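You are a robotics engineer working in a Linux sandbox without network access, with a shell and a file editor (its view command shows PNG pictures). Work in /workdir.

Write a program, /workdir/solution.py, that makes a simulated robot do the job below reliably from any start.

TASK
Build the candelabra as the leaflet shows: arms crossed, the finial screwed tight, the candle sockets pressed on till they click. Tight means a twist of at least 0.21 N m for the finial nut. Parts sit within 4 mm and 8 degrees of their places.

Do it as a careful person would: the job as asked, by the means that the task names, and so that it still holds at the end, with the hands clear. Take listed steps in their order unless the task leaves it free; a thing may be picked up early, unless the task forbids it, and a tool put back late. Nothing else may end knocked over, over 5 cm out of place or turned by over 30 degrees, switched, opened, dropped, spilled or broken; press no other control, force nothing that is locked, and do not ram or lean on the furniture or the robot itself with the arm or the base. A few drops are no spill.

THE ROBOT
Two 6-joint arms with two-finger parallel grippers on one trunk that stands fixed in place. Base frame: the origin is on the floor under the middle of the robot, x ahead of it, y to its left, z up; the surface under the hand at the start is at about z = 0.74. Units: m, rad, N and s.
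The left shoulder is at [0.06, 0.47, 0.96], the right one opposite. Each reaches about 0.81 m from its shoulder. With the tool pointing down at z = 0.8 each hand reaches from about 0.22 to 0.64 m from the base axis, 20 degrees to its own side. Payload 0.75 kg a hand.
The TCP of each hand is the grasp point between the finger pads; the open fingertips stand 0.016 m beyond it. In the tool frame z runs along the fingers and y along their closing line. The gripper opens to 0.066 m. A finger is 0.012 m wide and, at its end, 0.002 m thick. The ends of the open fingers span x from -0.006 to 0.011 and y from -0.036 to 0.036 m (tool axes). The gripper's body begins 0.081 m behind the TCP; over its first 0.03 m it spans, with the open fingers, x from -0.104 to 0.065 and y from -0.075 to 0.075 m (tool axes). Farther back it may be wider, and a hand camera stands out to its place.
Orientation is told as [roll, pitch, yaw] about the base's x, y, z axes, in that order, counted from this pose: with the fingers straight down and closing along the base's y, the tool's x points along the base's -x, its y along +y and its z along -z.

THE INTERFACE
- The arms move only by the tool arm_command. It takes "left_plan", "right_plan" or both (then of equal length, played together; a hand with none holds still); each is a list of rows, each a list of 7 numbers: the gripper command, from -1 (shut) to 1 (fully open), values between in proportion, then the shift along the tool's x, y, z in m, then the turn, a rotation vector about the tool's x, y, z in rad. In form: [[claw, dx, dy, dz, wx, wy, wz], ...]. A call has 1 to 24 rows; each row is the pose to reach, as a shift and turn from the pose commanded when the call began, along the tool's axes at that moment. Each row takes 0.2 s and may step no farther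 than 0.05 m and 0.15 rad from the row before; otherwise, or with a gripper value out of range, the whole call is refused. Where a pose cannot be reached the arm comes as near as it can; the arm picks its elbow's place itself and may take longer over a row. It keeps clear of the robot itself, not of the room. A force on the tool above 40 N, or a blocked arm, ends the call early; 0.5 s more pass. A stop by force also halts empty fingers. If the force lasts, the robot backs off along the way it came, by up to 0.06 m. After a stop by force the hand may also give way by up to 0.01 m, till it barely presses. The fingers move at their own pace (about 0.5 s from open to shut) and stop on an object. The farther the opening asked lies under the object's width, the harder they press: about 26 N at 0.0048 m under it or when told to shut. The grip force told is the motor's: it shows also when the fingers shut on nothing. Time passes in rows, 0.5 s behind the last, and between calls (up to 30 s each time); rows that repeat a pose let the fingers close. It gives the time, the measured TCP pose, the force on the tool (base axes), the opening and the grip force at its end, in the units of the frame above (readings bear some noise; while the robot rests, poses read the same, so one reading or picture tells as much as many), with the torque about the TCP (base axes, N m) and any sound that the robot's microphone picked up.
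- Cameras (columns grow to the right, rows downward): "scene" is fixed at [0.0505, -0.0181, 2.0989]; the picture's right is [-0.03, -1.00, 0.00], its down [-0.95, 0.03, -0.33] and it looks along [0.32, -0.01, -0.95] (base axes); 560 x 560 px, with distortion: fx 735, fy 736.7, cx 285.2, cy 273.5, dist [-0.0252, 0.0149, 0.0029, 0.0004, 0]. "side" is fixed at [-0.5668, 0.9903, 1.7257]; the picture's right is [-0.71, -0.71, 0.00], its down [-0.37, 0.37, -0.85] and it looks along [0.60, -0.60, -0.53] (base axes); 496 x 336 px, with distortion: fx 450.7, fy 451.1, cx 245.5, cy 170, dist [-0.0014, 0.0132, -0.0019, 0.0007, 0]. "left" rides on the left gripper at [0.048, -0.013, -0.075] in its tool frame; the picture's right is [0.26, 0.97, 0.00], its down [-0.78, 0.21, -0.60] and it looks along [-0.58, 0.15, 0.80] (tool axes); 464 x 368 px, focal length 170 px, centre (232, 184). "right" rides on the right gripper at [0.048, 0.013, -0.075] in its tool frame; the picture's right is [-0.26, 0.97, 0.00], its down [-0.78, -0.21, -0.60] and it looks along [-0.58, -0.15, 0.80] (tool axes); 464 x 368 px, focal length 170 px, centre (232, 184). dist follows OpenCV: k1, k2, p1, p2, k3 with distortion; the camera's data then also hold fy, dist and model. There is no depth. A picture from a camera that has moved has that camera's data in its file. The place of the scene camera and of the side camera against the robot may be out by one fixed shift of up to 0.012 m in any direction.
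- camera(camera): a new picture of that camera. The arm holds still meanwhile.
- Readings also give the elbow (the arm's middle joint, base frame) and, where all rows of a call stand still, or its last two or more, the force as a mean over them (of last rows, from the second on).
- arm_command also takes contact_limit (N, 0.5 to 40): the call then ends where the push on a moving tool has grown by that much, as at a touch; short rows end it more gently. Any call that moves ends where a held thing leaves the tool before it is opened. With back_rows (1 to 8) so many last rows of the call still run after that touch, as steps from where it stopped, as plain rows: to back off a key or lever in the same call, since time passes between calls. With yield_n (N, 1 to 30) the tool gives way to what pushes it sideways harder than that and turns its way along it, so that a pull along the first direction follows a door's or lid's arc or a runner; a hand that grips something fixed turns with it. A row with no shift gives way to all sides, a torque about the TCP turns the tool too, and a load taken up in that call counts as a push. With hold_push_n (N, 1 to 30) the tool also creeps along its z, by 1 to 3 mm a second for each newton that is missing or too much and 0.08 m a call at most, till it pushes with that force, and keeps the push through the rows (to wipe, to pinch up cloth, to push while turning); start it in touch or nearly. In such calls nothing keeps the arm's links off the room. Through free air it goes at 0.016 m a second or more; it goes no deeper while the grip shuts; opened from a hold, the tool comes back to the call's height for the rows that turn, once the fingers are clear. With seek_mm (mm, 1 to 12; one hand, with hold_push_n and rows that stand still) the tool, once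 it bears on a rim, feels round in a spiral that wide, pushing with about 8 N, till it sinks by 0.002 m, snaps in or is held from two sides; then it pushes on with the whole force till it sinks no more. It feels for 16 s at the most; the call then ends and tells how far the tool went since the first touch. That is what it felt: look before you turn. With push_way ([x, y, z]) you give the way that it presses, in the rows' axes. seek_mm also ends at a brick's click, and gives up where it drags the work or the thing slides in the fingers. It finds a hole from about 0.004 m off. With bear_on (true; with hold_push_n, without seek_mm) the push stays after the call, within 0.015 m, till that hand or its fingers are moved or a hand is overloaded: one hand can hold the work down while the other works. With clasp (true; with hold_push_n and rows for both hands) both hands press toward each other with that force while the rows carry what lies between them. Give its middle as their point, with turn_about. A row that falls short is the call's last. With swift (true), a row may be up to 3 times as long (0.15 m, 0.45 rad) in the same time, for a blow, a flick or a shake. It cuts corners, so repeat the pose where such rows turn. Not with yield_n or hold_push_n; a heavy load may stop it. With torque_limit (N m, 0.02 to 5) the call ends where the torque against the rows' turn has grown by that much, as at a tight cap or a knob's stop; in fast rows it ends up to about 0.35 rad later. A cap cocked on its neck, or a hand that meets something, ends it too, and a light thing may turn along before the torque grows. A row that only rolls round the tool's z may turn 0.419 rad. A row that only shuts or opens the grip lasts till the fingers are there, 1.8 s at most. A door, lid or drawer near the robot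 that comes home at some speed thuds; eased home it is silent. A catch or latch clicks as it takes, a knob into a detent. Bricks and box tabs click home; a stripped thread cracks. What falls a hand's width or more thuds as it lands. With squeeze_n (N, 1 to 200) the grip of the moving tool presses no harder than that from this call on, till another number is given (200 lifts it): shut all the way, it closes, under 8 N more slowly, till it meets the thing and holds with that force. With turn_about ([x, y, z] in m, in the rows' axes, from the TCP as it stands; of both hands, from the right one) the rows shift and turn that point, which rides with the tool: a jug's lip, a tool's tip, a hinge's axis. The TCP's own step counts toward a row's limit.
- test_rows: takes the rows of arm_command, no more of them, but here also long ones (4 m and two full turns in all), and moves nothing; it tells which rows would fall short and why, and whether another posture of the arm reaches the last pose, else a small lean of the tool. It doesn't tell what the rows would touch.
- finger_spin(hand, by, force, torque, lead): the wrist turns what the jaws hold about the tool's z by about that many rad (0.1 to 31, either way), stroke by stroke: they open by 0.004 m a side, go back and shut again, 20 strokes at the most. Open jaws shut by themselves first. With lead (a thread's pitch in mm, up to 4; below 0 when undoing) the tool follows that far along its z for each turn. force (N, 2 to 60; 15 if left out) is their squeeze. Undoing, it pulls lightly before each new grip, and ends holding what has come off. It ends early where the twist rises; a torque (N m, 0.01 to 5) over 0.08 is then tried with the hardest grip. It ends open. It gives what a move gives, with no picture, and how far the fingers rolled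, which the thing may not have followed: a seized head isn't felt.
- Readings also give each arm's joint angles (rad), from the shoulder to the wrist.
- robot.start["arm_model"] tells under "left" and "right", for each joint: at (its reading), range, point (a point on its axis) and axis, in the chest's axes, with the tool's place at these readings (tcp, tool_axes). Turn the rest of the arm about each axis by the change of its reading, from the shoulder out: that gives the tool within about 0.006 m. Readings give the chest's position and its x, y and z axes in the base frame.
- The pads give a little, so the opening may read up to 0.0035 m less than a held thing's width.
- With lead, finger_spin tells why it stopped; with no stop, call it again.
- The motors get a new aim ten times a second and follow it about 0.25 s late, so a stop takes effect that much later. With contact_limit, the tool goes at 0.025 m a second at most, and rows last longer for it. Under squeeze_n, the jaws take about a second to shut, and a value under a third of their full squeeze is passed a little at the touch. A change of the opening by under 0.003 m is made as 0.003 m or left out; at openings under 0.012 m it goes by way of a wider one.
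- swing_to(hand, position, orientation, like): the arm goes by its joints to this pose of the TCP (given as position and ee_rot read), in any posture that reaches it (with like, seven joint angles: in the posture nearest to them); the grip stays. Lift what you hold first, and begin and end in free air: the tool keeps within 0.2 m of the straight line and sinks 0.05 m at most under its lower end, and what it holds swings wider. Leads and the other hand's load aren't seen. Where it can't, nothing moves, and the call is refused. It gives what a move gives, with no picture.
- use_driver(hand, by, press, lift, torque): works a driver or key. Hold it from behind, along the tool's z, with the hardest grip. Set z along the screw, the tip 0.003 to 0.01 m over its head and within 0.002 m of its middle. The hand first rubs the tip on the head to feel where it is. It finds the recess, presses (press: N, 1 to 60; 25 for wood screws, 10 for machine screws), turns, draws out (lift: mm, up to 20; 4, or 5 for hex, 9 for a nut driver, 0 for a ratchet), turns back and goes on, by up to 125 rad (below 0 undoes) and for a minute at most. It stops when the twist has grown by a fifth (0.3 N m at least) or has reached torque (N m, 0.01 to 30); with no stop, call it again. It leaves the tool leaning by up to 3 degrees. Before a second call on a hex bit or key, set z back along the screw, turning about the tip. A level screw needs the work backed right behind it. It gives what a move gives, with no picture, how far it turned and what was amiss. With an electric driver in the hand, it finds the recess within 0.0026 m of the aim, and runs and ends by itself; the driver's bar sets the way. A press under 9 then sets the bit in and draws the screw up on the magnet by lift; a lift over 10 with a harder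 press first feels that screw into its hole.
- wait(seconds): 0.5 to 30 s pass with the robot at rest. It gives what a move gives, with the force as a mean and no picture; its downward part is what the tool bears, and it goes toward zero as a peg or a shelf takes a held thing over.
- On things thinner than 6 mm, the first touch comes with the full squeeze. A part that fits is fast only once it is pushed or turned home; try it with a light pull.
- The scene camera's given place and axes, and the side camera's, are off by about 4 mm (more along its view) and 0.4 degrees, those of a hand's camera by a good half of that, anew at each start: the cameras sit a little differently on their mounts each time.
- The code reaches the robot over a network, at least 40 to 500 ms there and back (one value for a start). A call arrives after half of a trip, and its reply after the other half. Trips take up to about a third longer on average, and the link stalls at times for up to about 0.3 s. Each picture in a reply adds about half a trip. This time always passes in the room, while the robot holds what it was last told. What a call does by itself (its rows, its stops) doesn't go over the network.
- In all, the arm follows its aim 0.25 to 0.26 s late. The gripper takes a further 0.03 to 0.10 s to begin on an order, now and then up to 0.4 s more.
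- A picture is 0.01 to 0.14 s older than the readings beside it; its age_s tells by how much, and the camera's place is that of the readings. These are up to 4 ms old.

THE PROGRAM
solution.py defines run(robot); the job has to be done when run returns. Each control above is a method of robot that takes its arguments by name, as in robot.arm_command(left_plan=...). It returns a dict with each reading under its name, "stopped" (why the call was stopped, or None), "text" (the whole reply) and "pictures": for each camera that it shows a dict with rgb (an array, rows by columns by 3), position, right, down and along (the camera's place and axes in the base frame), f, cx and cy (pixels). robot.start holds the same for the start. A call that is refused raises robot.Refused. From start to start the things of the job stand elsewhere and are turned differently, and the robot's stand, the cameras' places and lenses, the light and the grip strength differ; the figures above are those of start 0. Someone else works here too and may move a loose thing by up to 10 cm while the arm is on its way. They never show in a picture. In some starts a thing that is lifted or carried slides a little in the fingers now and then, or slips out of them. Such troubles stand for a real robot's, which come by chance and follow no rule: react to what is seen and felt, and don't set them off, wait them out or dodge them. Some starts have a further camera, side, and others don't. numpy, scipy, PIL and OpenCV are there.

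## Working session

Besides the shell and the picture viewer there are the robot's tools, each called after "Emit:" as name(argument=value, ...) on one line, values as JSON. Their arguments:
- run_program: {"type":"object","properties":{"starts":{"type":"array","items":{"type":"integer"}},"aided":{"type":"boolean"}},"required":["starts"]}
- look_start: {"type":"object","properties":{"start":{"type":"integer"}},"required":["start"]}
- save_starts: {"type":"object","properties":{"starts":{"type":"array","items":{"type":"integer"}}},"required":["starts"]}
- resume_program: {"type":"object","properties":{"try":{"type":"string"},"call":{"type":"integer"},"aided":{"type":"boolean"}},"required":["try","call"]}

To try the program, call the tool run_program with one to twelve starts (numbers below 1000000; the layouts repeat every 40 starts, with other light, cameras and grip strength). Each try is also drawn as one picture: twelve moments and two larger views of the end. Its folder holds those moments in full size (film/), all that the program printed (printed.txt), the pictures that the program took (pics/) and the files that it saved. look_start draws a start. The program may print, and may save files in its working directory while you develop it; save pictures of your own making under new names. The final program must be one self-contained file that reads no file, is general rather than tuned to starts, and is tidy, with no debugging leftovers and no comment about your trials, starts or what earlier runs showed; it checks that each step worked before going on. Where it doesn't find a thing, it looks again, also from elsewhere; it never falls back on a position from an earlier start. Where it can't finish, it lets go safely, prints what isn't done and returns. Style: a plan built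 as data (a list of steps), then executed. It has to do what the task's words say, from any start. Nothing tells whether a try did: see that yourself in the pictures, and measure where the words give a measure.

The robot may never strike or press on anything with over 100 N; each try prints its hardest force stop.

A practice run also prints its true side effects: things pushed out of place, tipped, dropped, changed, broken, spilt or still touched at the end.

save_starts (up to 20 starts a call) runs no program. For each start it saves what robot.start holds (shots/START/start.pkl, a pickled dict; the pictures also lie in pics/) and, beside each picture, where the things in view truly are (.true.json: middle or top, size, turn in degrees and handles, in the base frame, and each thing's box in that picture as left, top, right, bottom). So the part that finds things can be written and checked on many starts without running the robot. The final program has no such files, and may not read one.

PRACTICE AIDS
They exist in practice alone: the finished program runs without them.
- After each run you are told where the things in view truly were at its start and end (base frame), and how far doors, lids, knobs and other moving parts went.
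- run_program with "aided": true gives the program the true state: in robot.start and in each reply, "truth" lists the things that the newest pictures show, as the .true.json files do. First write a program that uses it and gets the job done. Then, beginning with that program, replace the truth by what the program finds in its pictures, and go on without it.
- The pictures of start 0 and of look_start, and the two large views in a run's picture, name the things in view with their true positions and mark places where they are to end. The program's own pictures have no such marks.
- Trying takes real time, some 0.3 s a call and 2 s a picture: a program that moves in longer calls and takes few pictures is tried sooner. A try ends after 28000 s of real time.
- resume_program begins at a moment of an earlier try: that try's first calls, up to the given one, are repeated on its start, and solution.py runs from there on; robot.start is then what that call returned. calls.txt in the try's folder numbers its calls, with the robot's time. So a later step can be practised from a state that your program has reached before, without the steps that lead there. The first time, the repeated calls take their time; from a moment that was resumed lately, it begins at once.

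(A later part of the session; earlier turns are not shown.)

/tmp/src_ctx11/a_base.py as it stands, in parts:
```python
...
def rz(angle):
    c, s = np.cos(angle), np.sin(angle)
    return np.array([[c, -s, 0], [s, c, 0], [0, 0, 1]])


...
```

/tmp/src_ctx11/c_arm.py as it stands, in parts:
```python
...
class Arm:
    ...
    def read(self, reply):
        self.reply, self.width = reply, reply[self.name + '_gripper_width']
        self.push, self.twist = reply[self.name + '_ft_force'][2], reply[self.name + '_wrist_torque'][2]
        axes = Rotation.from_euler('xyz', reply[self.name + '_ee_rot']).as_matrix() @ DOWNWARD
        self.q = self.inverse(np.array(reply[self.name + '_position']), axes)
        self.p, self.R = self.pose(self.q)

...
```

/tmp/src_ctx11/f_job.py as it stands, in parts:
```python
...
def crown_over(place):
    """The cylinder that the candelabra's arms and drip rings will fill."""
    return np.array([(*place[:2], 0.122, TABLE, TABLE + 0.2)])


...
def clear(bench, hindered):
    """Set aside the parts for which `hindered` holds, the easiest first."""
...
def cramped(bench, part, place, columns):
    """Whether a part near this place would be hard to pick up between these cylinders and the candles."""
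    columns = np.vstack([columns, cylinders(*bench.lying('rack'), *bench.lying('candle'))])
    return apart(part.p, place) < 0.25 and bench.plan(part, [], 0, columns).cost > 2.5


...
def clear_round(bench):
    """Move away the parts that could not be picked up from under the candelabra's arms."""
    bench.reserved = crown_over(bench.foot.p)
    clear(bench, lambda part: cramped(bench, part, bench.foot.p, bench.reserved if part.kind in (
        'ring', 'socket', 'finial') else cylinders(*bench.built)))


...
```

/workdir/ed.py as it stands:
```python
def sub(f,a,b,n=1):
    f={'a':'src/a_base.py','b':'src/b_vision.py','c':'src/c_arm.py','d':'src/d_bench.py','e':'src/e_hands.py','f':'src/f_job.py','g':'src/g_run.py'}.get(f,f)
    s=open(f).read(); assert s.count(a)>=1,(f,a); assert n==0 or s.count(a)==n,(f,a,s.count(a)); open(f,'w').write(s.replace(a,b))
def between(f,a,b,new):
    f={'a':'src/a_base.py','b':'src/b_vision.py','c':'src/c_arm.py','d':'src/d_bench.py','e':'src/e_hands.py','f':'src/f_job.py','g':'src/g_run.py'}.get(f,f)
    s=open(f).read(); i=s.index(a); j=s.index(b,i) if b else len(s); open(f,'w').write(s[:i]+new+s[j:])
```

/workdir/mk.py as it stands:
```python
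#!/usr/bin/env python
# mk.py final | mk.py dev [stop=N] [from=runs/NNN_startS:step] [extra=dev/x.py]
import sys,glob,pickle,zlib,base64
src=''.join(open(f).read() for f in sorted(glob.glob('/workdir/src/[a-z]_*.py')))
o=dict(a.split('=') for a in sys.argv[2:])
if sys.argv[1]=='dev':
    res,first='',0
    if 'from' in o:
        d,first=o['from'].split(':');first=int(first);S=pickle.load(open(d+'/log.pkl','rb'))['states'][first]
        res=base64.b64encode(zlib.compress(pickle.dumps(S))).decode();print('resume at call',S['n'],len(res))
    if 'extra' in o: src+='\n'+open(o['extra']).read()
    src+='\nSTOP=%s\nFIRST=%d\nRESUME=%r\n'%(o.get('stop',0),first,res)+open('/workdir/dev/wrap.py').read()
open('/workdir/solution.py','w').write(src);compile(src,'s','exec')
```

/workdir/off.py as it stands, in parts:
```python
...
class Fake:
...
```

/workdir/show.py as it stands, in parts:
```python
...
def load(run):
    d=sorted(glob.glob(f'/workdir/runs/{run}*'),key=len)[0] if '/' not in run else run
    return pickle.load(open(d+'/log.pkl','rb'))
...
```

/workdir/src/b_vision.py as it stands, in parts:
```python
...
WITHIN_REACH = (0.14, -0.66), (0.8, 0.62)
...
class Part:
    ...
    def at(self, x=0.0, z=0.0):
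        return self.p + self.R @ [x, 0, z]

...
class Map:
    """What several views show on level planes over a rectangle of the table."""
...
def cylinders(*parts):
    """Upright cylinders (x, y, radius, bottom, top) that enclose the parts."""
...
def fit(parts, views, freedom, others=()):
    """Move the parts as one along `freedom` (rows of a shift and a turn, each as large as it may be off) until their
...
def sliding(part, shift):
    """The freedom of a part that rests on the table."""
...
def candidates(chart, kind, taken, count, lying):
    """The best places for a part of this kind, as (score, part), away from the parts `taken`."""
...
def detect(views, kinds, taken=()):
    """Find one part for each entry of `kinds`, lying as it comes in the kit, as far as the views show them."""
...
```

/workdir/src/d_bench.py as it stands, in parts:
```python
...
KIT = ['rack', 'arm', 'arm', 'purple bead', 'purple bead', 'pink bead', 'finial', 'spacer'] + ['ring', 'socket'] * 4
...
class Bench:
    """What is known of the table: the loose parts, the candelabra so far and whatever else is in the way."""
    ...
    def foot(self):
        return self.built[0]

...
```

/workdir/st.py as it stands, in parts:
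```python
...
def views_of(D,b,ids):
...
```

Emit:
run_program(starts=[200,201,202,203,204,205,206,207,208,209])

```text
start 200: the program ran to its end; ended at 1252 s after 796 calls; force stops 0; side effects: none; picture: runs/065_start200/film.png
truly, at the start (base frame, m): candelabra foot middle [0.476, -0.028, 0.824], turned 102.0 degrees; faceted bead middle [0.638, 0.089, 0.754], turned 77.0 degrees; gem spacer middle [0.512, 0.29, 0.746], turned 156.0 degrees; faceted bead middle [0.577, 0.242, 0.754], turned 170.0 degrees; candelabra arm middle [0.465, 0.136, 0.763], turned 2.0 degrees; faceted bead middle [0.325, 0.05, 0.754], turned 138.0 degrees; candelabra arm middle [0.401, 0.219, 0.763], turned 10.0 degrees; drip ring middle [0.337, -0.157, 0.747], turned -95.0 degrees; taper candle middle [0.538, -0.201, 0.8], turned -102.0 degrees; drip ring middle [0.609, -0.083, 0.747], turned -5.0 degrees; taper candle middle [0.527, -0.252, 0.8], turned -102.0 degrees; drip ring middle [0.317, -0.032, 0.747], turned 162.0 degrees; taper candle middle [0.516, -0.303, 0.8], turned -102.0 degrees; drip ring middle [0.61, 0.0, 0.747], turned 157.0 degrees; taper candle middle [0.505, -0.353, 0.8], turned -102.0 degrees; finial nut middle [0.331, 0.359, 0.755], turned -145.0 degrees
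truly, at the end (base frame, m): candelabra foot middle [0.323, 0.021, 0.824], turned 133.0 degrees; faceted bead middle [0.323, 0.022, 0.871], turned -14.0 degrees; gem spacer middle [0.323, 0.022, 0.808], turned -164.0 degrees; faceted bead middle [0.323, 0.021, 0.829], turned 116.0 degrees; candelabra arm middle [0.323, 0.021, 0.908], turned -45.0 degrees; faceted bead middle [0.323, 0.021, 0.788], turned 49.0 degrees; candelabra arm middle [0.323, 0.021, 0.866], turned 42.0 degrees; drip ring middle [0.394, 0.084, 0.882], turned -155.0 degrees; taper candle middle [0.252, -0.042, 0.949], turned -102.0 degrees; drip ring middle [0.391, -0.046, 0.924], turned 45.0 degrees; taper candle middle [0.39, -0.046, 0.991], turned -92.0 degrees; drip ring middle [0.256, 0.089, 0.924], turned -129.0 degrees; taper candle middle [0.256, 0.088, 0.991], turned -151.0 degrees; drip ring middle [0.253, -0.042, 0.882], turned 86.0 degrees; taper candle middle [0.394, 0.084, 0.949], turned -175.0 degrees; finial nut middle [0.323, 0.021, 0.921], turned 33.0 degrees
Could not thread the second arm across the first: the arm is not where it was.
The finial is tightened to 0.40 N m.
The candelabra is built.

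start 201: the program ran to its end; ended at 1586 s after 917 calls; force stops 0; side effects: none; picture: runs/065_start201/film.png
truly, at the start (base frame, m): candelabra foot middle [0.41, 0.08, 0.824], turned 0.0 degrees; faceted bead middle [0.484, 0.395, 0.754], turned -125.0 degrees; gem spacer middle [0.469, 0.318, 0.746], turned -137.0 degrees; faceted bead middle [0.338, 0.32, 0.754], turned 118.0 degrees; candelabra arm middle [0.45, 0.218, 0.763], turned 12.0 degrees; faceted bead middle [0.603, 0.321, 0.754], turned -28.0 degrees; candelabra arm middle [0.626, 0.172, 0.763], turned -74.0 degrees; drip ring middle [0.375, -0.216, 0.747], turned -56.0 degrees; taper candle middle [0.509, -0.074, 0.8], turned -82.0 degrees; drip ring middle [0.552, 0.014, 0.747], turned -15.0 degrees; taper candle middle [0.516, -0.126, 0.8], turned -82.0 degrees; drip ring middle [0.603, -0.325, 0.747], turned 118.0 degrees; taper candle middle [0.523, -0.178, 0.8], turned -82.0 degrees; drip ring middle [0.424, -0.069, 0.747], turned 70.0 degrees; taper candle middle [0.53, -0.229, 0.8], turned -82.0 degrees; finial nut middle [0.622, 0.461, 0.755], turned 16.0 degrees
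truly, at the end (base frame, m): candelabra foot middle [0.324, 0.024, 0.824], turned -40.0 degrees; faceted bead middle [0.325, 0.024, 0.788], turned -24.0 degrees; gem spacer middle [0.325, 0.023, 0.808], turned -119.0 degrees; faceted bead middle [0.324, 0.023, 0.829], turned -150.0 degrees; candelabra arm middle [0.324, 0.024, 0.866], turned 138.0 degrees; faceted bead middle [0.324, 0.024, 0.871], turned -15.0 degrees; candelabra arm middle [0.324, 0.024, 0.908], turned -129.0 degrees; drip ring middle [0.385, 0.097, 0.924], turned -114.0 degrees; taper candle middle [0.264, -0.05, 0.991], turned -59.0 degrees; drip ring middle [0.264, -0.049, 0.924], turned -45.0 degrees; taper candle middle [0.395, -0.04, 0.949], turned -102.0 degrees; drip ring middle [0.254, 0.087, 0.882], turned 129.0 degrees; taper candle middle [0.253, 0.087, 0.949], turned -73.0 degrees; drip ring middle [0.395, -0.04, 0.882], turned 10.0 degrees; taper candle middle [0.385, 0.098, 0.991], turned -132.0 degrees; finial nut middle [0.324, 0.024, 0.921], turned -129.0 degrees
Could not thread the second purple bead: stopped in row 5 (left hand): the held thing left the tool; the commanded pose is now the measured one.
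The finial is tightened to 0.39 N m.
Could not put on drip ring 1: the ring sticks on the way down.
The candelabra is built.

start 202: the program ran to its end; ended at 443 s after 186 calls; force stops 0; side effects: none; picture: runs/065_start202/film.png
truly, at the start (base frame, m): candelabra foot middle [0.467, 0.036, 0.824], turned 14.0 degrees; faceted bead middle [0.255, 0.111, 0.754], turned -116.0 degrees; gem spacer middle [0.263, 0.404, 0.746], turned 35.0 degrees; faceted bead middle [0.282, 0.322, 0.754], turned -112.0 degrees; candelabra arm middle [0.443, 0.189, 0.763], turned -175.0 degrees; faceted bead middle [0.556, 0.431, 0.754], turned 73.0 degrees; candelabra arm middle [0.456, 0.291, 0.763], turned -24.0 degrees; drip ring middle [0.294, -0.373, 0.747], turned 151.0 degrees; taper candle middle [0.493, -0.103, 0.8], turned -106.0 degrees; drip ring middle [0.359, -0.199, 0.747], turned 53.0 degrees; taper candle middle [0.479, -0.153, 0.8], turned -106.0 degrees; drip ring middle [0.64, -0.22, 0.747], turned 6.0 degrees; taper candle middle [0.464, -0.203, 0.8], turned -106.0 degrees; drip ring middle [0.594, -0.359, 0.747], turned -87.0 degrees; taper candle middle [0.45, -0.253, 0.8], turned -106.0 degrees; finial nut middle [0.367, 0.462, 0.755], turned -134.0 degrees
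truly, at the end (base frame, m): candelabra foot middle [0.312, 0.032, 0.824], turned 4.0 degrees; faceted bead middle [0.255, 0.111, 0.754], turned -116.0 degrees; gem spacer middle [0.311, 0.032, 0.808], turned 107.0 degrees; faceted bead middle [0.312, 0.032, 0.829], turned 8.0 degrees; candelabra arm middle [0.443, 0.189, 0.763], turned -175.0 degrees; faceted bead middle [0.312, 0.032, 0.788], turned 132.0 degrees; candelabra arm middle [0.312, 0.032, 0.866], turned 92.0 degrees; drip ring middle [0.294, -0.373, 0.747], turned 151.0 degrees; taper candle middle [0.493, -0.103, 0.8], turned -106.0 degrees; drip ring middle [0.359, -0.199, 0.747], turned 53.0 degrees; taper candle middle [0.479, -0.153, 0.8], turned -106.0 degrees; drip ring middle [0.64, -0.22, 0.747], turned 6.0 degrees; taper candle middle [0.464, -0.203, 0.8], turned -106.0 degrees; drip ring middle [0.594, -0.359, 0.747], turned -87.0 degrees; taper candle middle [0.45, -0.253, 0.8], turned -106.0 degrees; finial nut middle [0.367, 0.462, 0.755], turned -134.0 degrees
Could not thread the second purple bead: there is no way to move the purple bead.
Could not thread the second purple bead: there is no way to move the purple bead.
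Could not thread the second purple bead: there is no way to move the purple bead.
Could not thread the second purple bead: there is no way to move the purple bead.
Could not thread the second purple bead: there is no way to move the purple bead.
Could not thread the second purple bead: there is no way to move the purple bead.
Not done: thread the second purple bead; thread the second arm across the first; start the finial on its thread; screw the finial tight; put on drip ring 1; put on drip ring 2; put on drip ring 3; put on drip ring 4; put on socket 1; press socket 1 until it clicks; put on socket 2; press socket 2 until it clicks; put on socket 3; press socket 3 until it clicks; put on socket 4; press socket 4 until it clicks; put in candle 1; put in candle 2; put in candle 3; put in candle 4; take the hands away.

start 203: the program ran to its end; ended at 1292 s after 807 calls; force stops 0; side effects: none; picture: runs/065_start203/film.png
truly, at the start (base frame, m): candelabra foot middle [0.515, 0.042, 0.824], turned 144.0 degrees; faceted bead middle [0.465, 0.383, 0.754], turned 98.0 degrees; gem spacer middle [0.556, 0.401, 0.746], turned -137.0 degrees; faceted bead middle [0.532, 0.31, 0.754], turned -93.0 degrees; candelabra arm middle [0.469, 0.211, 0.763], turned 12.0 degrees; faceted bead middle [0.258, 0.226, 0.754], turned -35.0 degrees; candelabra arm middle [0.328, 0.331, 0.763], turned -179.0 degrees; drip ring middle [0.287, -0.178, 0.747], turned -129.0 degrees; taper candle middle [0.493, -0.114, 0.8], turned -112.0 degrees; drip ring middle [0.318, -0.337, 0.747], turned -103.0 degrees; taper candle middle [0.474, -0.162, 0.8], turned -112.0 degrees; drip ring middle [0.597, -0.132, 0.747], turned -48.0 degrees; taper candle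 middle [0.454, -0.211, 0.8], turned -112.0 degrees; drip ring middle [0.286, 0.076, 0.747], turned 155.0 degrees; taper candle middle [0.435, -0.259, 0.8], turned -112.0 degrees; finial nut middle [0.368, 0.127, 0.755], turned -34.0 degrees
truly, at the end (base frame, m): candelabra foot middle [0.311, 0.008, 0.824], turned 147.0 degrees; faceted bead middle [0.31, 0.009, 0.788], turned -90.0 degrees; gem spacer middle [0.311, 0.008, 0.808], turned -14.0 degrees; faceted bead middle [0.311, 0.009, 0.829], turned -125.0 degrees; candelabra arm middle [0.311, 0.009, 0.866], turned -34.0 degrees; faceted bead middle [0.311, 0.009, 0.871], turned 100.0 degrees; candelabra arm middle [0.31, 0.008, 0.908], turned -125.0 degrees; drip ring middle [0.232, 0.062, 0.882], turned 152.0 degrees; taper candle middle [0.256, -0.07, 0.991], turned -112.0 degrees; drip ring middle [0.39, -0.045, 0.882], turned -163.0 degrees; taper candle middle [0.39, -0.044, 0.949], turned -91.0 degrees; drip ring middle [0.256, -0.07, 0.924], turned -47.0 degrees; taper candle middle [0.231, 0.061, 0.949], turned -92.0 degrees; drip ring middle [0.365, 0.086, 0.924], turned -64.0 degrees; taper candle middle [0.365, 0.087, 0.991], turned -172.0 degrees; finial nut middle [0.311, 0.008, 0.921], turned -143.0 degrees
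The finial is tightened to 0.40 N m.
The candelabra is built.

start 204: the program ran to its end; ended at 1246 s after 765 calls; force stops 0; side effects: none; picture: runs/065_start204/film.png
truly, at the start (base frame, m): candelabra foot middle [0.283, -0.046, 0.824], turned 148.0 degrees; faceted bead middle [0.479, 0.354, 0.754], turned -112.0 degrees; gem spacer middle [0.414, 0.12, 0.746], turned 135.0 degrees; faceted bead middle [0.298, 0.282, 0.754], turned 45.0 degrees; candelabra arm middle [0.294, 0.212, 0.763], turned 173.0 degrees; faceted bead middle [0.403, 0.362, 0.754], turned 107.0 degrees; candelabra arm middle [0.466, 0.279, 0.763], turned -176.0 degrees; drip ring middle [0.352, -0.22, 0.747], turned 56.0 degrees; taper candle middle [0.448, -0.089, 0.8], turned -94.0 degrees; drip ring middle [0.243, 0.102, 0.747], turned -95.0 degrees; taper candle middle [0.445, -0.14, 0.8], turned -94.0 degrees; drip ring middle [0.536, -0.111, 0.747], turned 87.0 degrees; taper candle middle [0.441, -0.192, 0.8], turned -94.0 degrees; drip ring middle [0.241, -0.406, 0.747], turned -111.0 degrees; taper candle middle [0.437, -0.244, 0.8], turned -94.0 degrees; finial nut middle [0.565, 0.427, 0.755], turned 50.0 degrees
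truly, at the end (base frame, m): candelabra foot middle [0.305, 0.024, 0.824], turned 128.0 degrees; faceted bead middle [0.305, 0.025, 0.871], turned -63.0 degrees; gem spacer middle [0.305, 0.024, 0.808], turned 136.0 degrees; faceted bead middle [0.305, 0.025, 0.829], turned 133.0 degrees; candelabra arm middle [0.305, 0.025, 0.908], turned 128.0 degrees; faceted bead middle [0.304, 0.024, 0.788], turned 177.0 degrees; candelabra arm middle [0.305, 0.025, 0.866], turned -142.0 degrees; drip ring middle [0.246, 0.099, 0.924], turned -144.0 degrees; taper candle middle [0.23, -0.034, 0.949], turned -143.0 degrees; drip ring middle [0.38, 0.083, 0.882], turned 66.0 degrees; taper candle middle [0.364, -0.051, 0.991], turned -104.0 degrees; drip ring middle [0.364, -0.05, 0.924], turned -73.0 degrees; taper candle middle [0.247, 0.099, 0.991], turned -154.0 degrees; drip ring middle [0.229, -0.034, 0.882], turned 58.0 degrees; taper candle middle [0.38, 0.082, 0.949], turned -175.0 degrees; finial nut middle [0.305, 0.024, 0.921], turned 33.0 degrees
The finial is tightened to 0.39 N m.
The candelabra is built.

start 205: the program ran to its end; ended at 1509 s after 829 calls; force stops 0; side effects: none; picture: runs/065_start205/film.png
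truly, at the start (base frame, m): candelabra foot middle [0.445, 0.118, 0.824], turned 93.0 degrees; faceted bead middle [0.502, 0.438, 0.754], turned 172.0 degrees; gem spacer middle [0.323, 0.169, 0.746], turned 111.0 degrees; faceted bead middle [0.425, 0.469, 0.754], turned -32.0 degrees; candelabra arm middle [0.437, 0.247, 0.763], turned 0.0 degrees; faceted bead middle [0.414, 0.393, 0.754], turned 161.0 degrees; candelabra arm middle [0.553, 0.31, 0.763], turned 6.0 degrees; drip ring middle [0.317, -0.024, 0.747], turned 39.0 degrees; taper candle middle [0.56, -0.052, 0.8], turned -89.0 degrees; drip ring middle [0.663, -0.244, 0.747], turned 68.0 degrees; taper candle middle [0.562, -0.104, 0.8], turned -89.0 degrees; drip ring middle [0.622, 0.178, 0.747], turned -23.0 degrees; taper candle middle [0.563, -0.156, 0.8], turned -89.0 degrees; drip ring middle [0.637, 0.074, 0.747], turned 17.0 degrees; taper candle middle [0.564, -0.208, 0.8], turned -89.0 degrees; finial nut middle [0.335, 0.361, 0.755], turned -109.0 degrees
truly, at the end (base frame, m): candelabra foot middle [0.343, 0.023, 0.824], turned 42.0 degrees; faceted bead middle [0.343, 0.023, 0.788], turned -127.0 degrees; gem spacer middle [0.342, 0.023, 0.808], turned 129.0 degrees; faceted bead middle [0.342, 0.024, 0.829], turned 24.0 degrees; candelabra arm middle [0.343, 0.023, 0.908], turned -48.0 degrees; faceted bead middle [0.343, 0.023, 0.871], turned -166.0 degrees; candelabra arm middle [0.343, 0.023, 0.866], turned 40.0 degrees; drip ring middle [0.28, 0.094, 0.924], turned 158.0 degrees; taper candle middle [0.269, -0.038, 0.949], turned -59.0 degrees; drip ring middle [0.406, -0.048, 0.924], turned 128.0 degrees; taper candle middle [0.406, -0.048, 0.991], turned -79.0 degrees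; drip ring middle [0.416, 0.084, 0.882], turned -74.0 degrees; taper candle middle [0.279, 0.093, 0.991], turned -68.0 degrees; drip ring middle [0.269, -0.037, 0.882], turned 77.0 degrees; taper candle middle [0.416, 0.083, 0.949], turned -128.0 degrees; finial nut middle [0.343, 0.023, 0.921], turned 35.0 degrees
Could not thread the second purple bead: the purple bead is not where it was.
The finial is tightened to 0.41 N m.
The candelabra is built.

start 206: the program ran to its end; ended at 1459 s after 768 calls; force stops 0; side effects: none; picture: runs/065_start206/film.png
truly, at the start (base frame, m): candelabra foot middle [0.491, -0.027, 0.824], turned 175.0 degrees; faceted bead middle [0.575, 0.323, 0.754], turned 111.0 degrees; gem spacer middle [0.381, 0.356, 0.746], turned -124.0 degrees; faceted bead middle [0.252, 0.059, 0.754], turned -24.0 degrees; candelabra arm middle [0.426, 0.084, 0.763], turned 2.0 degrees; faceted bead middle [0.261, 0.288, 0.754], turned 49.0 degrees; candelabra arm middle [0.557, 0.21, 0.763], turned 167.0 degrees; drip ring middle [0.255, -0.081, 0.747], turned -73.0 degrees; taper candle middle [0.49, -0.177, 0.8], turned -99.0 degrees; drip ring middle [0.327, -0.469, 0.747], turned -84.0 degrees; taper candle middle [0.482, -0.228, 0.8], turned -99.0 degrees; drip ring middle [0.317, -0.263, 0.747], turned -83.0 degrees; taper candle middle [0.473, -0.279, 0.8], turned -99.0 degrees; drip ring middle [0.58, -0.254, 0.747], turned 91.0 degrees; taper candle middle [0.465, -0.33, 0.8], turned -99.0 degrees; finial nut middle [0.375, 0.221, 0.755], turned -147.0 degrees
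truly, at the end (base frame, m): candelabra foot middle [0.283, -0.018, 0.824], turned -132.0 degrees; faceted bead middle [0.283, -0.019, 0.788], turned 60.0 degrees; gem spacer middle [0.283, -0.018, 0.808], turned -55.0 degrees; faceted bead middle [0.283, -0.017, 0.829], turned -26.0 degrees; candelabra arm middle [0.283, -0.018, 0.866], turned -43.0 degrees; faceted bead middle [0.283, -0.017, 0.871], turned 168.0 degrees; candelabra arm middle [0.283, -0.018, 0.908], turned -133.0 degrees; drip ring middle [0.213, 0.047, 0.882], turned 76.0 degrees; taper candle middle [0.349, 0.051, 0.991], turned 28.0 degrees; drip ring middle [0.353, -0.083, 0.882], turned 56.0 degrees; taper candle middle [0.214, 0.047, 0.949], turned 60.0 degrees; drip ring middle [0.348, 0.051, 0.924], turned 159.0 degrees; taper candle middle [0.218, -0.087, 0.991], turned -159.0 degrees; drip ring middle [0.218, -0.087, 0.924], turned 40.0 degrees; taper candle middle [0.353, -0.083, 0.949], turned -169.0 degrees; finial nut middle [0.283, -0.018, 0.921], turned -143.0 degrees
The finial is tightened to 0.39 N m.
The candelabra is built.

start 207: the program ran to its end; ended at 1454 s after 821 calls; force stops 0; side effects: none; picture: runs/065_start207/film.png
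truly, at the start (base frame, m): candelabra foot middle [0.406, 0.068, 0.824], turned 3.0 degrees; faceted bead middle [0.593, 0.029, 0.754], turned -136.0 degrees; gem spacer middle [0.249, 0.339, 0.746], turned 109.0 degrees; faceted bead middle [0.349, 0.345, 0.754], turned -132.0 degrees; candelabra arm middle [0.392, 0.227, 0.763], turned -164.0 degrees; faceted bead middle [0.47, 0.399, 0.754], turned -152.0 degrees; candelabra arm middle [0.35, 0.469, 0.763], turned 1.0 degrees; drip ring middle [0.261, -0.093, 0.747], turned -85.0 degrees; taper candle middle [0.47, -0.181, 0.8], turned -83.0 degrees; drip ring middle [0.271, 0.102, 0.747], turned 55.0 degrees; taper candle middle [0.476, -0.233, 0.8], turned -83.0 degrees; drip ring middle [0.38, -0.131, 0.747], turned -125.0 degrees; taper candle middle [0.482, -0.284, 0.8], turned -83.0 degrees; drip ring middle [0.383, -0.229, 0.747], turned 25.0 degrees; taper candle middle [0.489, -0.336, 0.8], turned -83.0 degrees; finial nut middle [0.541, 0.433, 0.755], turned -149.0 degrees
truly, at the end (base frame, m): candelabra foot middle [0.33, 0.026, 0.824], turned 5.0 degrees; faceted bead middle [0.33, 0.027, 0.871], turned 122.0 degrees; gem spacer middle [0.33, 0.026, 0.808], turned -165.0 degrees; faceted bead middle [0.33, 0.026, 0.829], turned -36.0 degrees; candelabra arm middle [0.33, 0.027, 0.866], turned 93.0 degrees; faceted bead middle [0.33, 0.026, 0.788], turned -92.0 degrees; candelabra arm middle [0.33, 0.027, 0.908], turned -173.0 degrees; drip ring middle [0.235, 0.016, 0.924], turned -15.0 degrees; taper candle middle [0.235, 0.016, 0.991], turned 86.0 degrees; drip ring middle [0.325, 0.121, 0.882], turned 105.0 degrees; taper candle middle [0.334, -0.068, 0.949], turned -83.0 degrees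; drip ring middle [0.334, -0.068, 0.882], turned 114.0 degrees; taper candle middle [0.424, 0.037, 0.991], turned 177.0 degrees; drip ring middle [0.424, 0.038, 0.924], turned 93.0 degrees; taper candle middle [0.325, 0.121, 0.949], turned -163.0 degrees; finial nut middle [0.33, 0.026, 0.921], turned 14.0 degrees
The finial is tightened to 0.40 N m.
Could not press socket 2 until it clicks: the socket does not click.
The candelabra is built.

start 208: the program ran to its end; ended at 2302 s after 1032 calls; force stops 1, the hardest at 47 N; side effects: ln post was pushed out of place; picture: runs/065_start208/film.png
truly, at the start (base frame, m): candelabra foot middle [0.287, 0.05, 0.824], turned 69.0 degrees; faceted bead middle [0.504, 0.489, 0.754], turned -143.0 degrees; gem spacer middle [0.481, 0.399, 0.746], turned 70.0 degrees; faceted bead middle [0.203, 0.194, 0.754], turned 35.0 degrees; candelabra arm middle [0.459, 0.233, 0.763], turned 163.0 degrees; faceted bead middle [0.342, 0.396, 0.754], turned 146.0 degrees; candelabra arm middle [0.348, 0.32, 0.763], turned 0.0 degrees; drip ring middle [0.331, -0.229, 0.747], turned -117.0 degrees; taper candle middle [0.433, -0.068, 0.8], turned -84.0 degrees; drip ring middle [0.338, -0.132, 0.747], turned -169.0 degrees; taper candle middle [0.439, -0.12, 0.8], turned -84.0 degrees; drip ring middle [0.581, -0.176, 0.747], turned -88.0 degrees; taper candle middle [0.444, -0.171, 0.8], turned -84.0 degrees; drip ring middle [0.428, 0.027, 0.747], turned 115.0 degrees; taper candle middle [0.45, -0.223, 0.8], turned -84.0 degrees; finial nut middle [0.527, 0.328, 0.755], turned 108.0 degrees
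truly, at the end (base frame, m): candelabra foot middle [0.309, 0.027, 0.824], turned 62.0 degrees; faceted bead middle [0.309, 0.027, 0.788], turned -91.0 degrees; gem spacer middle [0.309, 0.028, 0.808], turned 80.0 degrees; faceted bead middle [0.309, 0.027, 0.829], turned 45.0 degrees; candelabra arm middle [0.309, 0.028, 0.866], turned -118.0 degrees; faceted bead middle [0.308, 0.028, 0.871], turned -146.0 degrees; candelabra arm middle [0.309, 0.027, 0.908], turned -25.0 degrees; drip ring middle [0.394, -0.013, 0.924], turned -17.0 degrees; taper candle middle [0.433, -0.068, 0.8], turned -84.0 degrees; drip ring middle [0.265, -0.057, 0.882], turned -138.0 degrees; taper candle middle [0.439, -0.12, 0.8], turned -84.0 degrees; drip ring middle [0.224, 0.068, 0.924], turned -87.0 degrees; taper candle middle [0.444, -0.171, 0.8], turned -84.0 degrees; drip ring middle [0.352, 0.112, 0.882], turned 65.0 degrees; taper candle middle [0.45, -0.223, 0.8], turned -84.0 degrees; finial nut middle [0.309, 0.027, 0.921], turned 68.0 degrees
The finial is tightened to 0.39 N m.
Could not put on socket 4: the socket is not where it was.
Could not put on socket 4: stopped in row 12 (right hand): the force on the tool passed its limit at 47 N (the readings are from after the stop); the commanded pose is now the measured one.
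Could not put on socket 4: the socket is not where it was.
Could not put on socket 4: the fingers did not close on the socket.
Could not put on socket 4: there is no way to move the socket.
Could not put on socket 4: the fingers did not close on the socket.
Not done: put on socket 4; press socket 4 until it clicks; put in candle 1; put in candle 2; put in candle 3; put in candle 4; take the hands away.

start 209: the program ran to its end; ended at 1574 s after 859 calls; force stops 0; side effects: none; picture: runs/065_start209/film.png
truly, at the start (base frame, m): candelabra foot middle [0.498, 0.085, 0.824], turned 90.0 degrees; faceted bead middle [0.36, 0.442, 0.754], turned -91.0 degrees; gem spacer middle [0.349, 0.156, 0.746], turned -29.0 degrees; faceted bead middle [0.412, 0.308, 0.754], turned -90.0 degrees; candelabra arm middle [0.377, 0.22, 0.763], turned -3.0 degrees; faceted bead middle [0.569, 0.444, 0.754], turned 24.0 degrees; candelabra arm middle [0.558, 0.361, 0.763], turned -15.0 degrees; drip ring middle [0.323, -0.116, 0.747], turned 49.0 degrees; taper candle middle [0.561, -0.034, 0.8], turned -102.0 degrees; drip ring middle [0.504, -0.36, 0.747], turned 135.0 degrees; taper candle middle [0.55, -0.085, 0.8], turned -102.0 degrees; drip ring middle [0.634, 0.062, 0.747], turned -170.0 degrees; taper candle middle [0.54, -0.136, 0.8], turned -102.0 degrees; drip ring middle [0.643, -0.072, 0.747], turned -6.0 degrees; taper candle middle [0.529, -0.187, 0.8], turned -102.0 degrees; finial nut middle [0.531, 0.227, 0.755], turned -70.0 degrees
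truly, at the end (base frame, m): candelabra foot middle [0.317, 0.016, 0.824], turned 74.0 degrees; faceted bead middle [0.317, 0.016, 0.788], turned -12.0 degrees; gem spacer middle [0.317, 0.016, 0.808], turned 109.0 degrees; faceted bead middle [0.317, 0.016, 0.829], turned -92.0 degrees; candelabra arm middle [0.317, 0.016, 0.866], turned -16.0 degrees; faceted bead middle [0.316, 0.016, 0.871], turned 36.0 degrees; candelabra arm middle [0.317, 0.016, 0.908], turned 74.0 degrees; drip ring middle [0.343, 0.107, 0.924], turned -62.0 degrees; taper candle middle [0.343, 0.107, 0.991], turned -63.0 degrees; drip ring middle [0.409, -0.01, 0.882], turned 86.0 degrees; taper candle middle [0.291, -0.075, 0.991], turned -166.0 degrees; drip ring middle [0.225, 0.043, 0.882], turned -109.0 degrees; taper candle middle [0.225, 0.043, 0.949], turned -113.0 degrees; drip ring middle [0.291, -0.075, 0.924], turned 114.0 degrees; taper candle middle [0.408, -0.011, 0.949], turned -92.0 degrees; finial nut middle [0.317, 0.016, 0.921], turned 41.0 degrees
Could not thread the first purple bead: the purple bead is not where it was.
The finial is tightened to 0.38 N m.
The candelabra is built.
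```

```bash
cd /workdir; cat > /tmp/e4.py <<'EOF'
from ed import *
between('f','def clear_round','def rod_pose','''def clear_round(bench):
    """Move away the parts that could not be picked up from under the candelabra's arms."""
    bench.reserved = crown_over(bench.foot.p)
    bars = [Part('arm', bench.foot.at(0, 0.105), rz(bench.foot.yaw + angle)) for angle in (0, np.pi / 2)]
    before = {'spacer': cylinders(*bench.built), 'pink bead': cylinders(*bench.built),
              'purple bead': cylinders(*bench.built, *bars), 'arm': cylinders(*bench.built, *bars)}
    clear(bench, lambda part: cramped(bench, part, bench.foot.p, before.get(part.kind, bench.reserved)))


''')
EOF
python /tmp/e4.py; ./mk.py dev; ls runs/065_start208 runs/065_start208/pics | head -20; ls runs/065_start208/pics | wc -l; ls runs/065_start208/pics | grep scene | tr '\n' ' '; grep -n "force on" runs/065_start208/calls.txt | head; tail -3 runs/065_start208/calls.txt
```

```text
runs/065_start208:
calls.txt
film
film.png
pics
printed.txt
solution.py

runs/065_start208/pics:
000_left.json
000_left.png
000_right.json
000_right.png
000_scene.json
000_scene.png
000_side.json
000_side.png
006_scene.json
006_scene.png
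009_left.json
494
000_scene.json 000_scene.png 006_scene.json 006_scene.png 061_scene.json 061_scene.png 284_scene.json 284_scene.png 684_scene.json 684_scene.png 699_scene.json 699_scene.png 708_scene.json 708_scene.png 729_scene.json 729_scene.png 756_scene.json 756_scene.png 935_scene.json 935_scene.png 1030 2295.5 s camera
1031 2301.8 s arm_command
1032 2301.9 s camera
```

View /workdir/runs/065_start208/film.png

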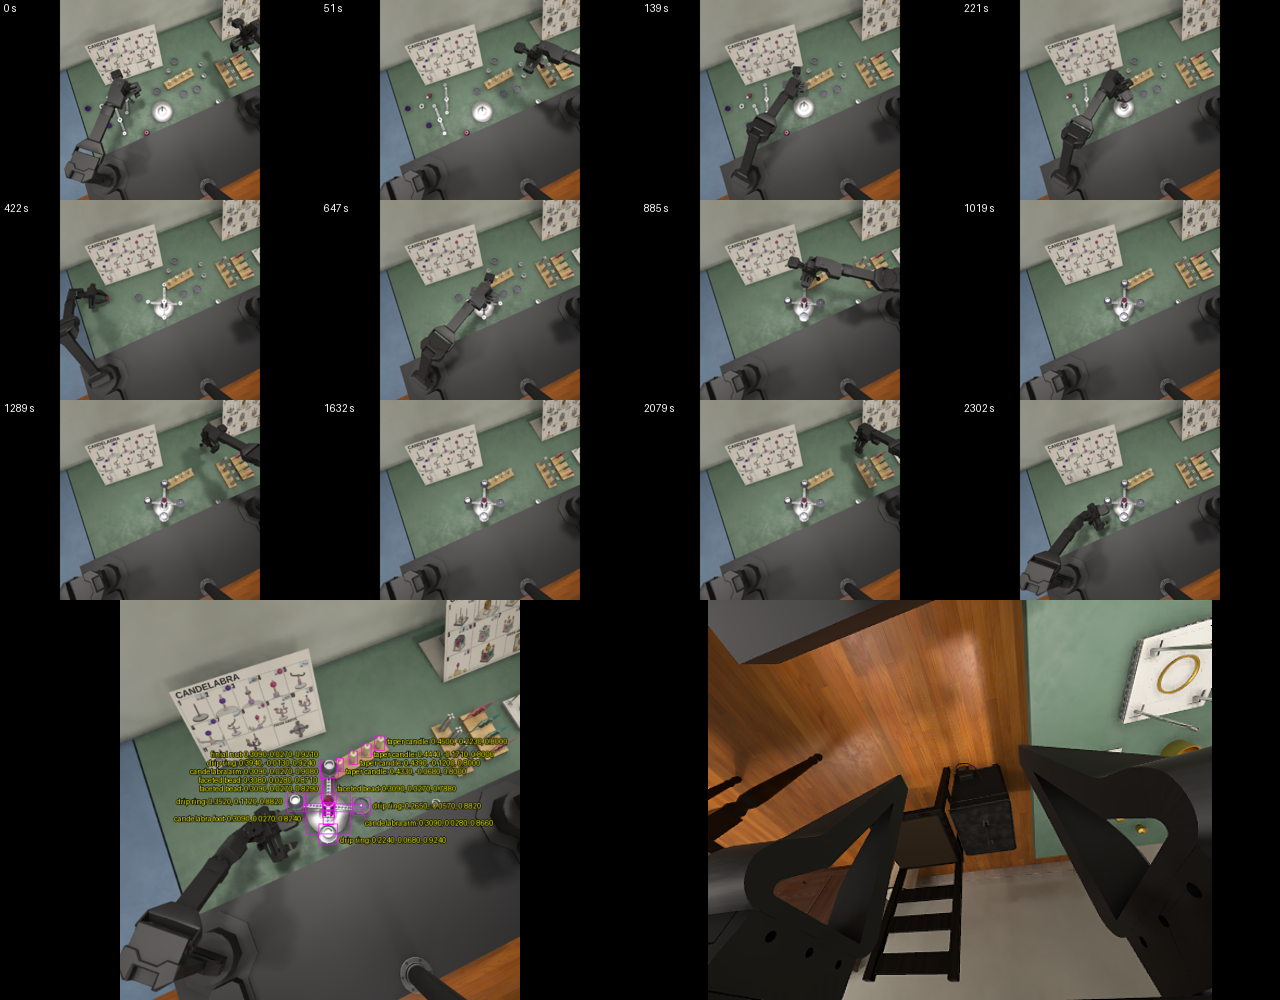

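```bash
cd /workdir; cat sc.py; python - <<'EOF'
import cv2,numpy as np
a=cv2.imread('runs/065_start208/pics/061_scene.png');b=cv2.imread('runs/065_start208/pics/699_scene.png')
cv2.imwrite('v/m.png',np.vstack([cv2.resize(i[150:420,60:560],None,fx=2.4,fy=2.4,interpolation=cv2.INTER_CUBIC) for i in (a,b)]))
EOF
```

```text
# sc.py run:call ... first scene picture after that call, with accepted/identified places marked
exec(open('/workdir/st.py').read())
ims=[]
for a in sys.argv[1:]:
    run,n=a.split(':'); D=load(run); n=int(n); b=bench_at(run,1)
    i=next(i for i,v in enumerate(D['views']) if v['h']=='scene' and v['n']>=n); v=views_of(D,b,[i])[0]
    X,Y=np.meshgrid(np.arange(.88,.1,-.00135),np.arange(.62,-.66,-.00135),indexing='ij')
    im=np.uint8(255*(v.sample(v.rgb,v.project(np.dstack([X,Y,0*X+.755])))/255)**.8)
    for x in np.arange(.2,.9,.1): cv2.putText(im,'%.1f'%x,(0,int((.88-x)/.00135)+4),0,.4,(255,255,0),1)
    for y in np.arange(-.6,.61,.1): cv2.putText(im,'%.1f'%y,(int((.62-y)/.00135)-12,im.shape[0]-4),0,.4,(255,255,0),1)
    cv2.putText(im,a,(40,14),0,.5,(255,0,0),2); ims.append(im); del D
ims+=[0*ims[0]]*(len(ims)%2)
cv2.imwrite('v/m.png',np.vstack([np.hstack(ims[k:k+2]) for k in range(0,len(ims),2)])[...,::-1])
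```

View /workdir/v/m.png

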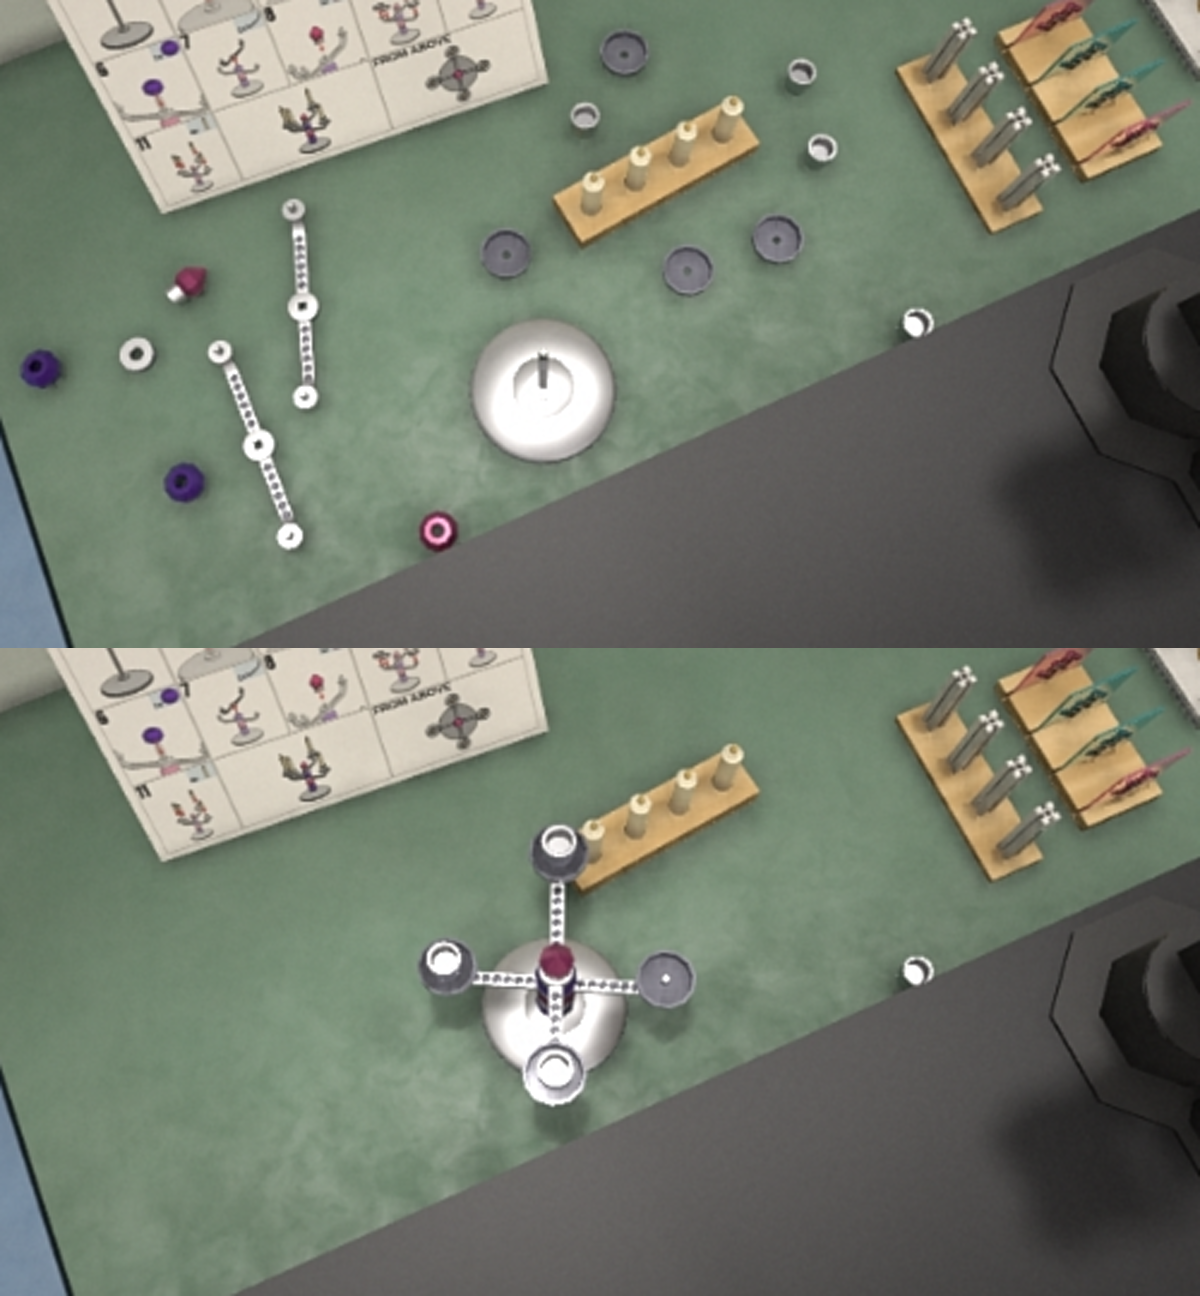

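```bash
cd /workdir; ./mk.py dev stop=1
```

```text
(no output)
```

Emit:
run_program(starts=[208], aided=true)

```text
start 208: the program ran to its end; ended at 81 s after 50 calls; force stops 0; side effects: none; picture: runs/066_start208/film.png
truly, at the start (base frame, m): candelabra foot middle [0.287, 0.05, 0.824], turned 69.0 degrees; faceted bead middle [0.504, 0.489, 0.754], turned -143.0 degrees; gem spacer middle [0.481, 0.399, 0.746], turned 70.0 degrees; faceted bead middle [0.203, 0.194, 0.754], turned 35.0 degrees; candelabra arm middle [0.459, 0.233, 0.763], turned 163.0 degrees; faceted bead middle [0.342, 0.396, 0.754], turned 146.0 degrees; candelabra arm middle [0.348, 0.32, 0.763], turned 0.0 degrees; drip ring middle [0.331, -0.229, 0.747], turned -117.0 degrees; taper candle middle [0.433, -0.068, 0.8], turned -84.0 degrees; drip ring middle [0.338, -0.132, 0.747], turned -169.0 degrees; taper candle middle [0.439, -0.12, 0.8], turned -84.0 degrees; drip ring middle [0.581, -0.176, 0.747], turned -88.0 degrees; taper candle middle [0.444, -0.171, 0.8], turned -84.0 degrees; drip ring middle [0.428, 0.027, 0.747], turned 115.0 degrees; taper candle middle [0.45, -0.223, 0.8], turned -84.0 degrees; finial nut middle [0.527, 0.328, 0.755], turned 108.0 degrees
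truly, at the end (base frame, m): candelabra foot middle [0.287, 0.05, 0.824], turned 69.0 degrees; faceted bead middle [0.504, 0.489, 0.754], turned -143.0 degrees; gem spacer middle [0.481, 0.399, 0.746], turned 70.0 degrees; faceted bead middle [0.203, 0.194, 0.754], turned 35.0 degrees; candelabra arm middle [0.459, 0.233, 0.763], turned 163.0 degrees; faceted bead middle [0.342, 0.396, 0.754], turned 146.0 degrees; candelabra arm middle [0.348, 0.32, 0.763], turned 0.0 degrees; drip ring middle [0.331, -0.229, 0.747], turned -117.0 degrees; taper candle middle [0.433, -0.068, 0.8], turned -84.0 degrees; drip ring middle [0.338, -0.132, 0.747], turned -169.0 degrees; taper candle middle [0.439, -0.12, 0.8], turned -84.0 degrees; drip ring middle [0.581, -0.176, 0.747], turned -88.0 degrees; taper candle middle [0.444, -0.171, 0.8], turned -84.0 degrees; drip ring middle [0.428, 0.027, 0.747], turned 115.0 degrees; taper candle middle [0.45, -0.223, 0.8], turned -84.0 degrees; finial nut middle [0.527, 0.328, 0.755], turned 108.0 degrees
[50 81s] The candelabra is built.
[0 0s] == step 0 find the parts real 0
end real 51
```

```bash
cd /workdir; grep -E "scan|identify" runs/066_start208/printed_full.txt | cut -c1-900; cat > t42.py <<'EOF'
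exec(open('/workdir/st.py').read())
run=sys.argv[1]; D=load(run); 
b=Bench(Fake(0)); b.overhead.error=[v for v in D['views'] if v['h']=='scene'][1]['error']
for a in b.arms: a.error=[v for v in D['views'] if v['h']==a.name][-1]['error']
i=[k for k,v in enumerate(D['views']) if v['h']=='scene'][1]
v=views_of(D,b,[i])[0]; ch=Map([v],*WITHIN_REACH); F=detect([v],['foot']+KIT)
for s,p in candidates(ch,'socket',[p for p in F if p.kind in('foot','rack','arm')],14,False):
    print('%.2f'%s,'%.2f'%fit([p],[v],sliding(p,.002)),p.p.round(3))
EOF
python t42.py 066_start208
```

```text
[50 81s]   scan [('foot', 284, 49, 0.64), ('rack', 442, -144, 0.73), ('arm', 343, 321, 0.9), ('arm', 455, 234, 0.88), ('purp', 337, 397, 0.9), ('purp', 498, 491, 0.83), ('pink', 200, 194, 0.68), ('fini', 512, 350, 0.85, 'lying'), ('spac', 476, 401, 0.95), ('ring', 580, -173, 0.79), ('sock', 521, -100, 0.77), ('ring', 425, 29, 0.75), ('sock', 394, -304, 0.65), ('ring', 337, -130, 0.7), ('sock', 476, -324, 0.64), ('ring', 330, -227, 0.7), ('sock', 452, -502, 0.38), ('cand', 451, -222, 0.0), ('cand', 445, -170, 0.0), ('cand', 439, -118, 0.0), ('cand', 433, -67, 0.0)]
0.94 0.82 [ 0.521 -0.1    0.74 ]
0.94 0.69 [ 0.394 -0.304  0.74 ]
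0.93 0.69 [ 0.476 -0.324  0.74 ]
0.73 0.46 [0.465 0.396 0.74 ]
0.69 0.45 [ 0.286 -0.503  0.74 ]
0.68 0.55 [ 0.452 -0.502  0.74 ]
0.68 0.45 [ 0.341 -0.503  0.74 ]
0.66 0.51 [ 0.397 -0.503  0.74 ]
0.65 0.77 [ 0.196 -0.306  0.74 ]
0.49 0.39 [ 0.754 -0.558  0.74 ]
0.49 0.43 [ 0.592 -0.56   0.74 ]
0.47 0.37 [ 0.582 -0.072  0.74 ]
0.47 0.28 [0.604 0.318 0.74 ]
0.45 0.45 [ 0.559 -0.159  0.74 ]
```

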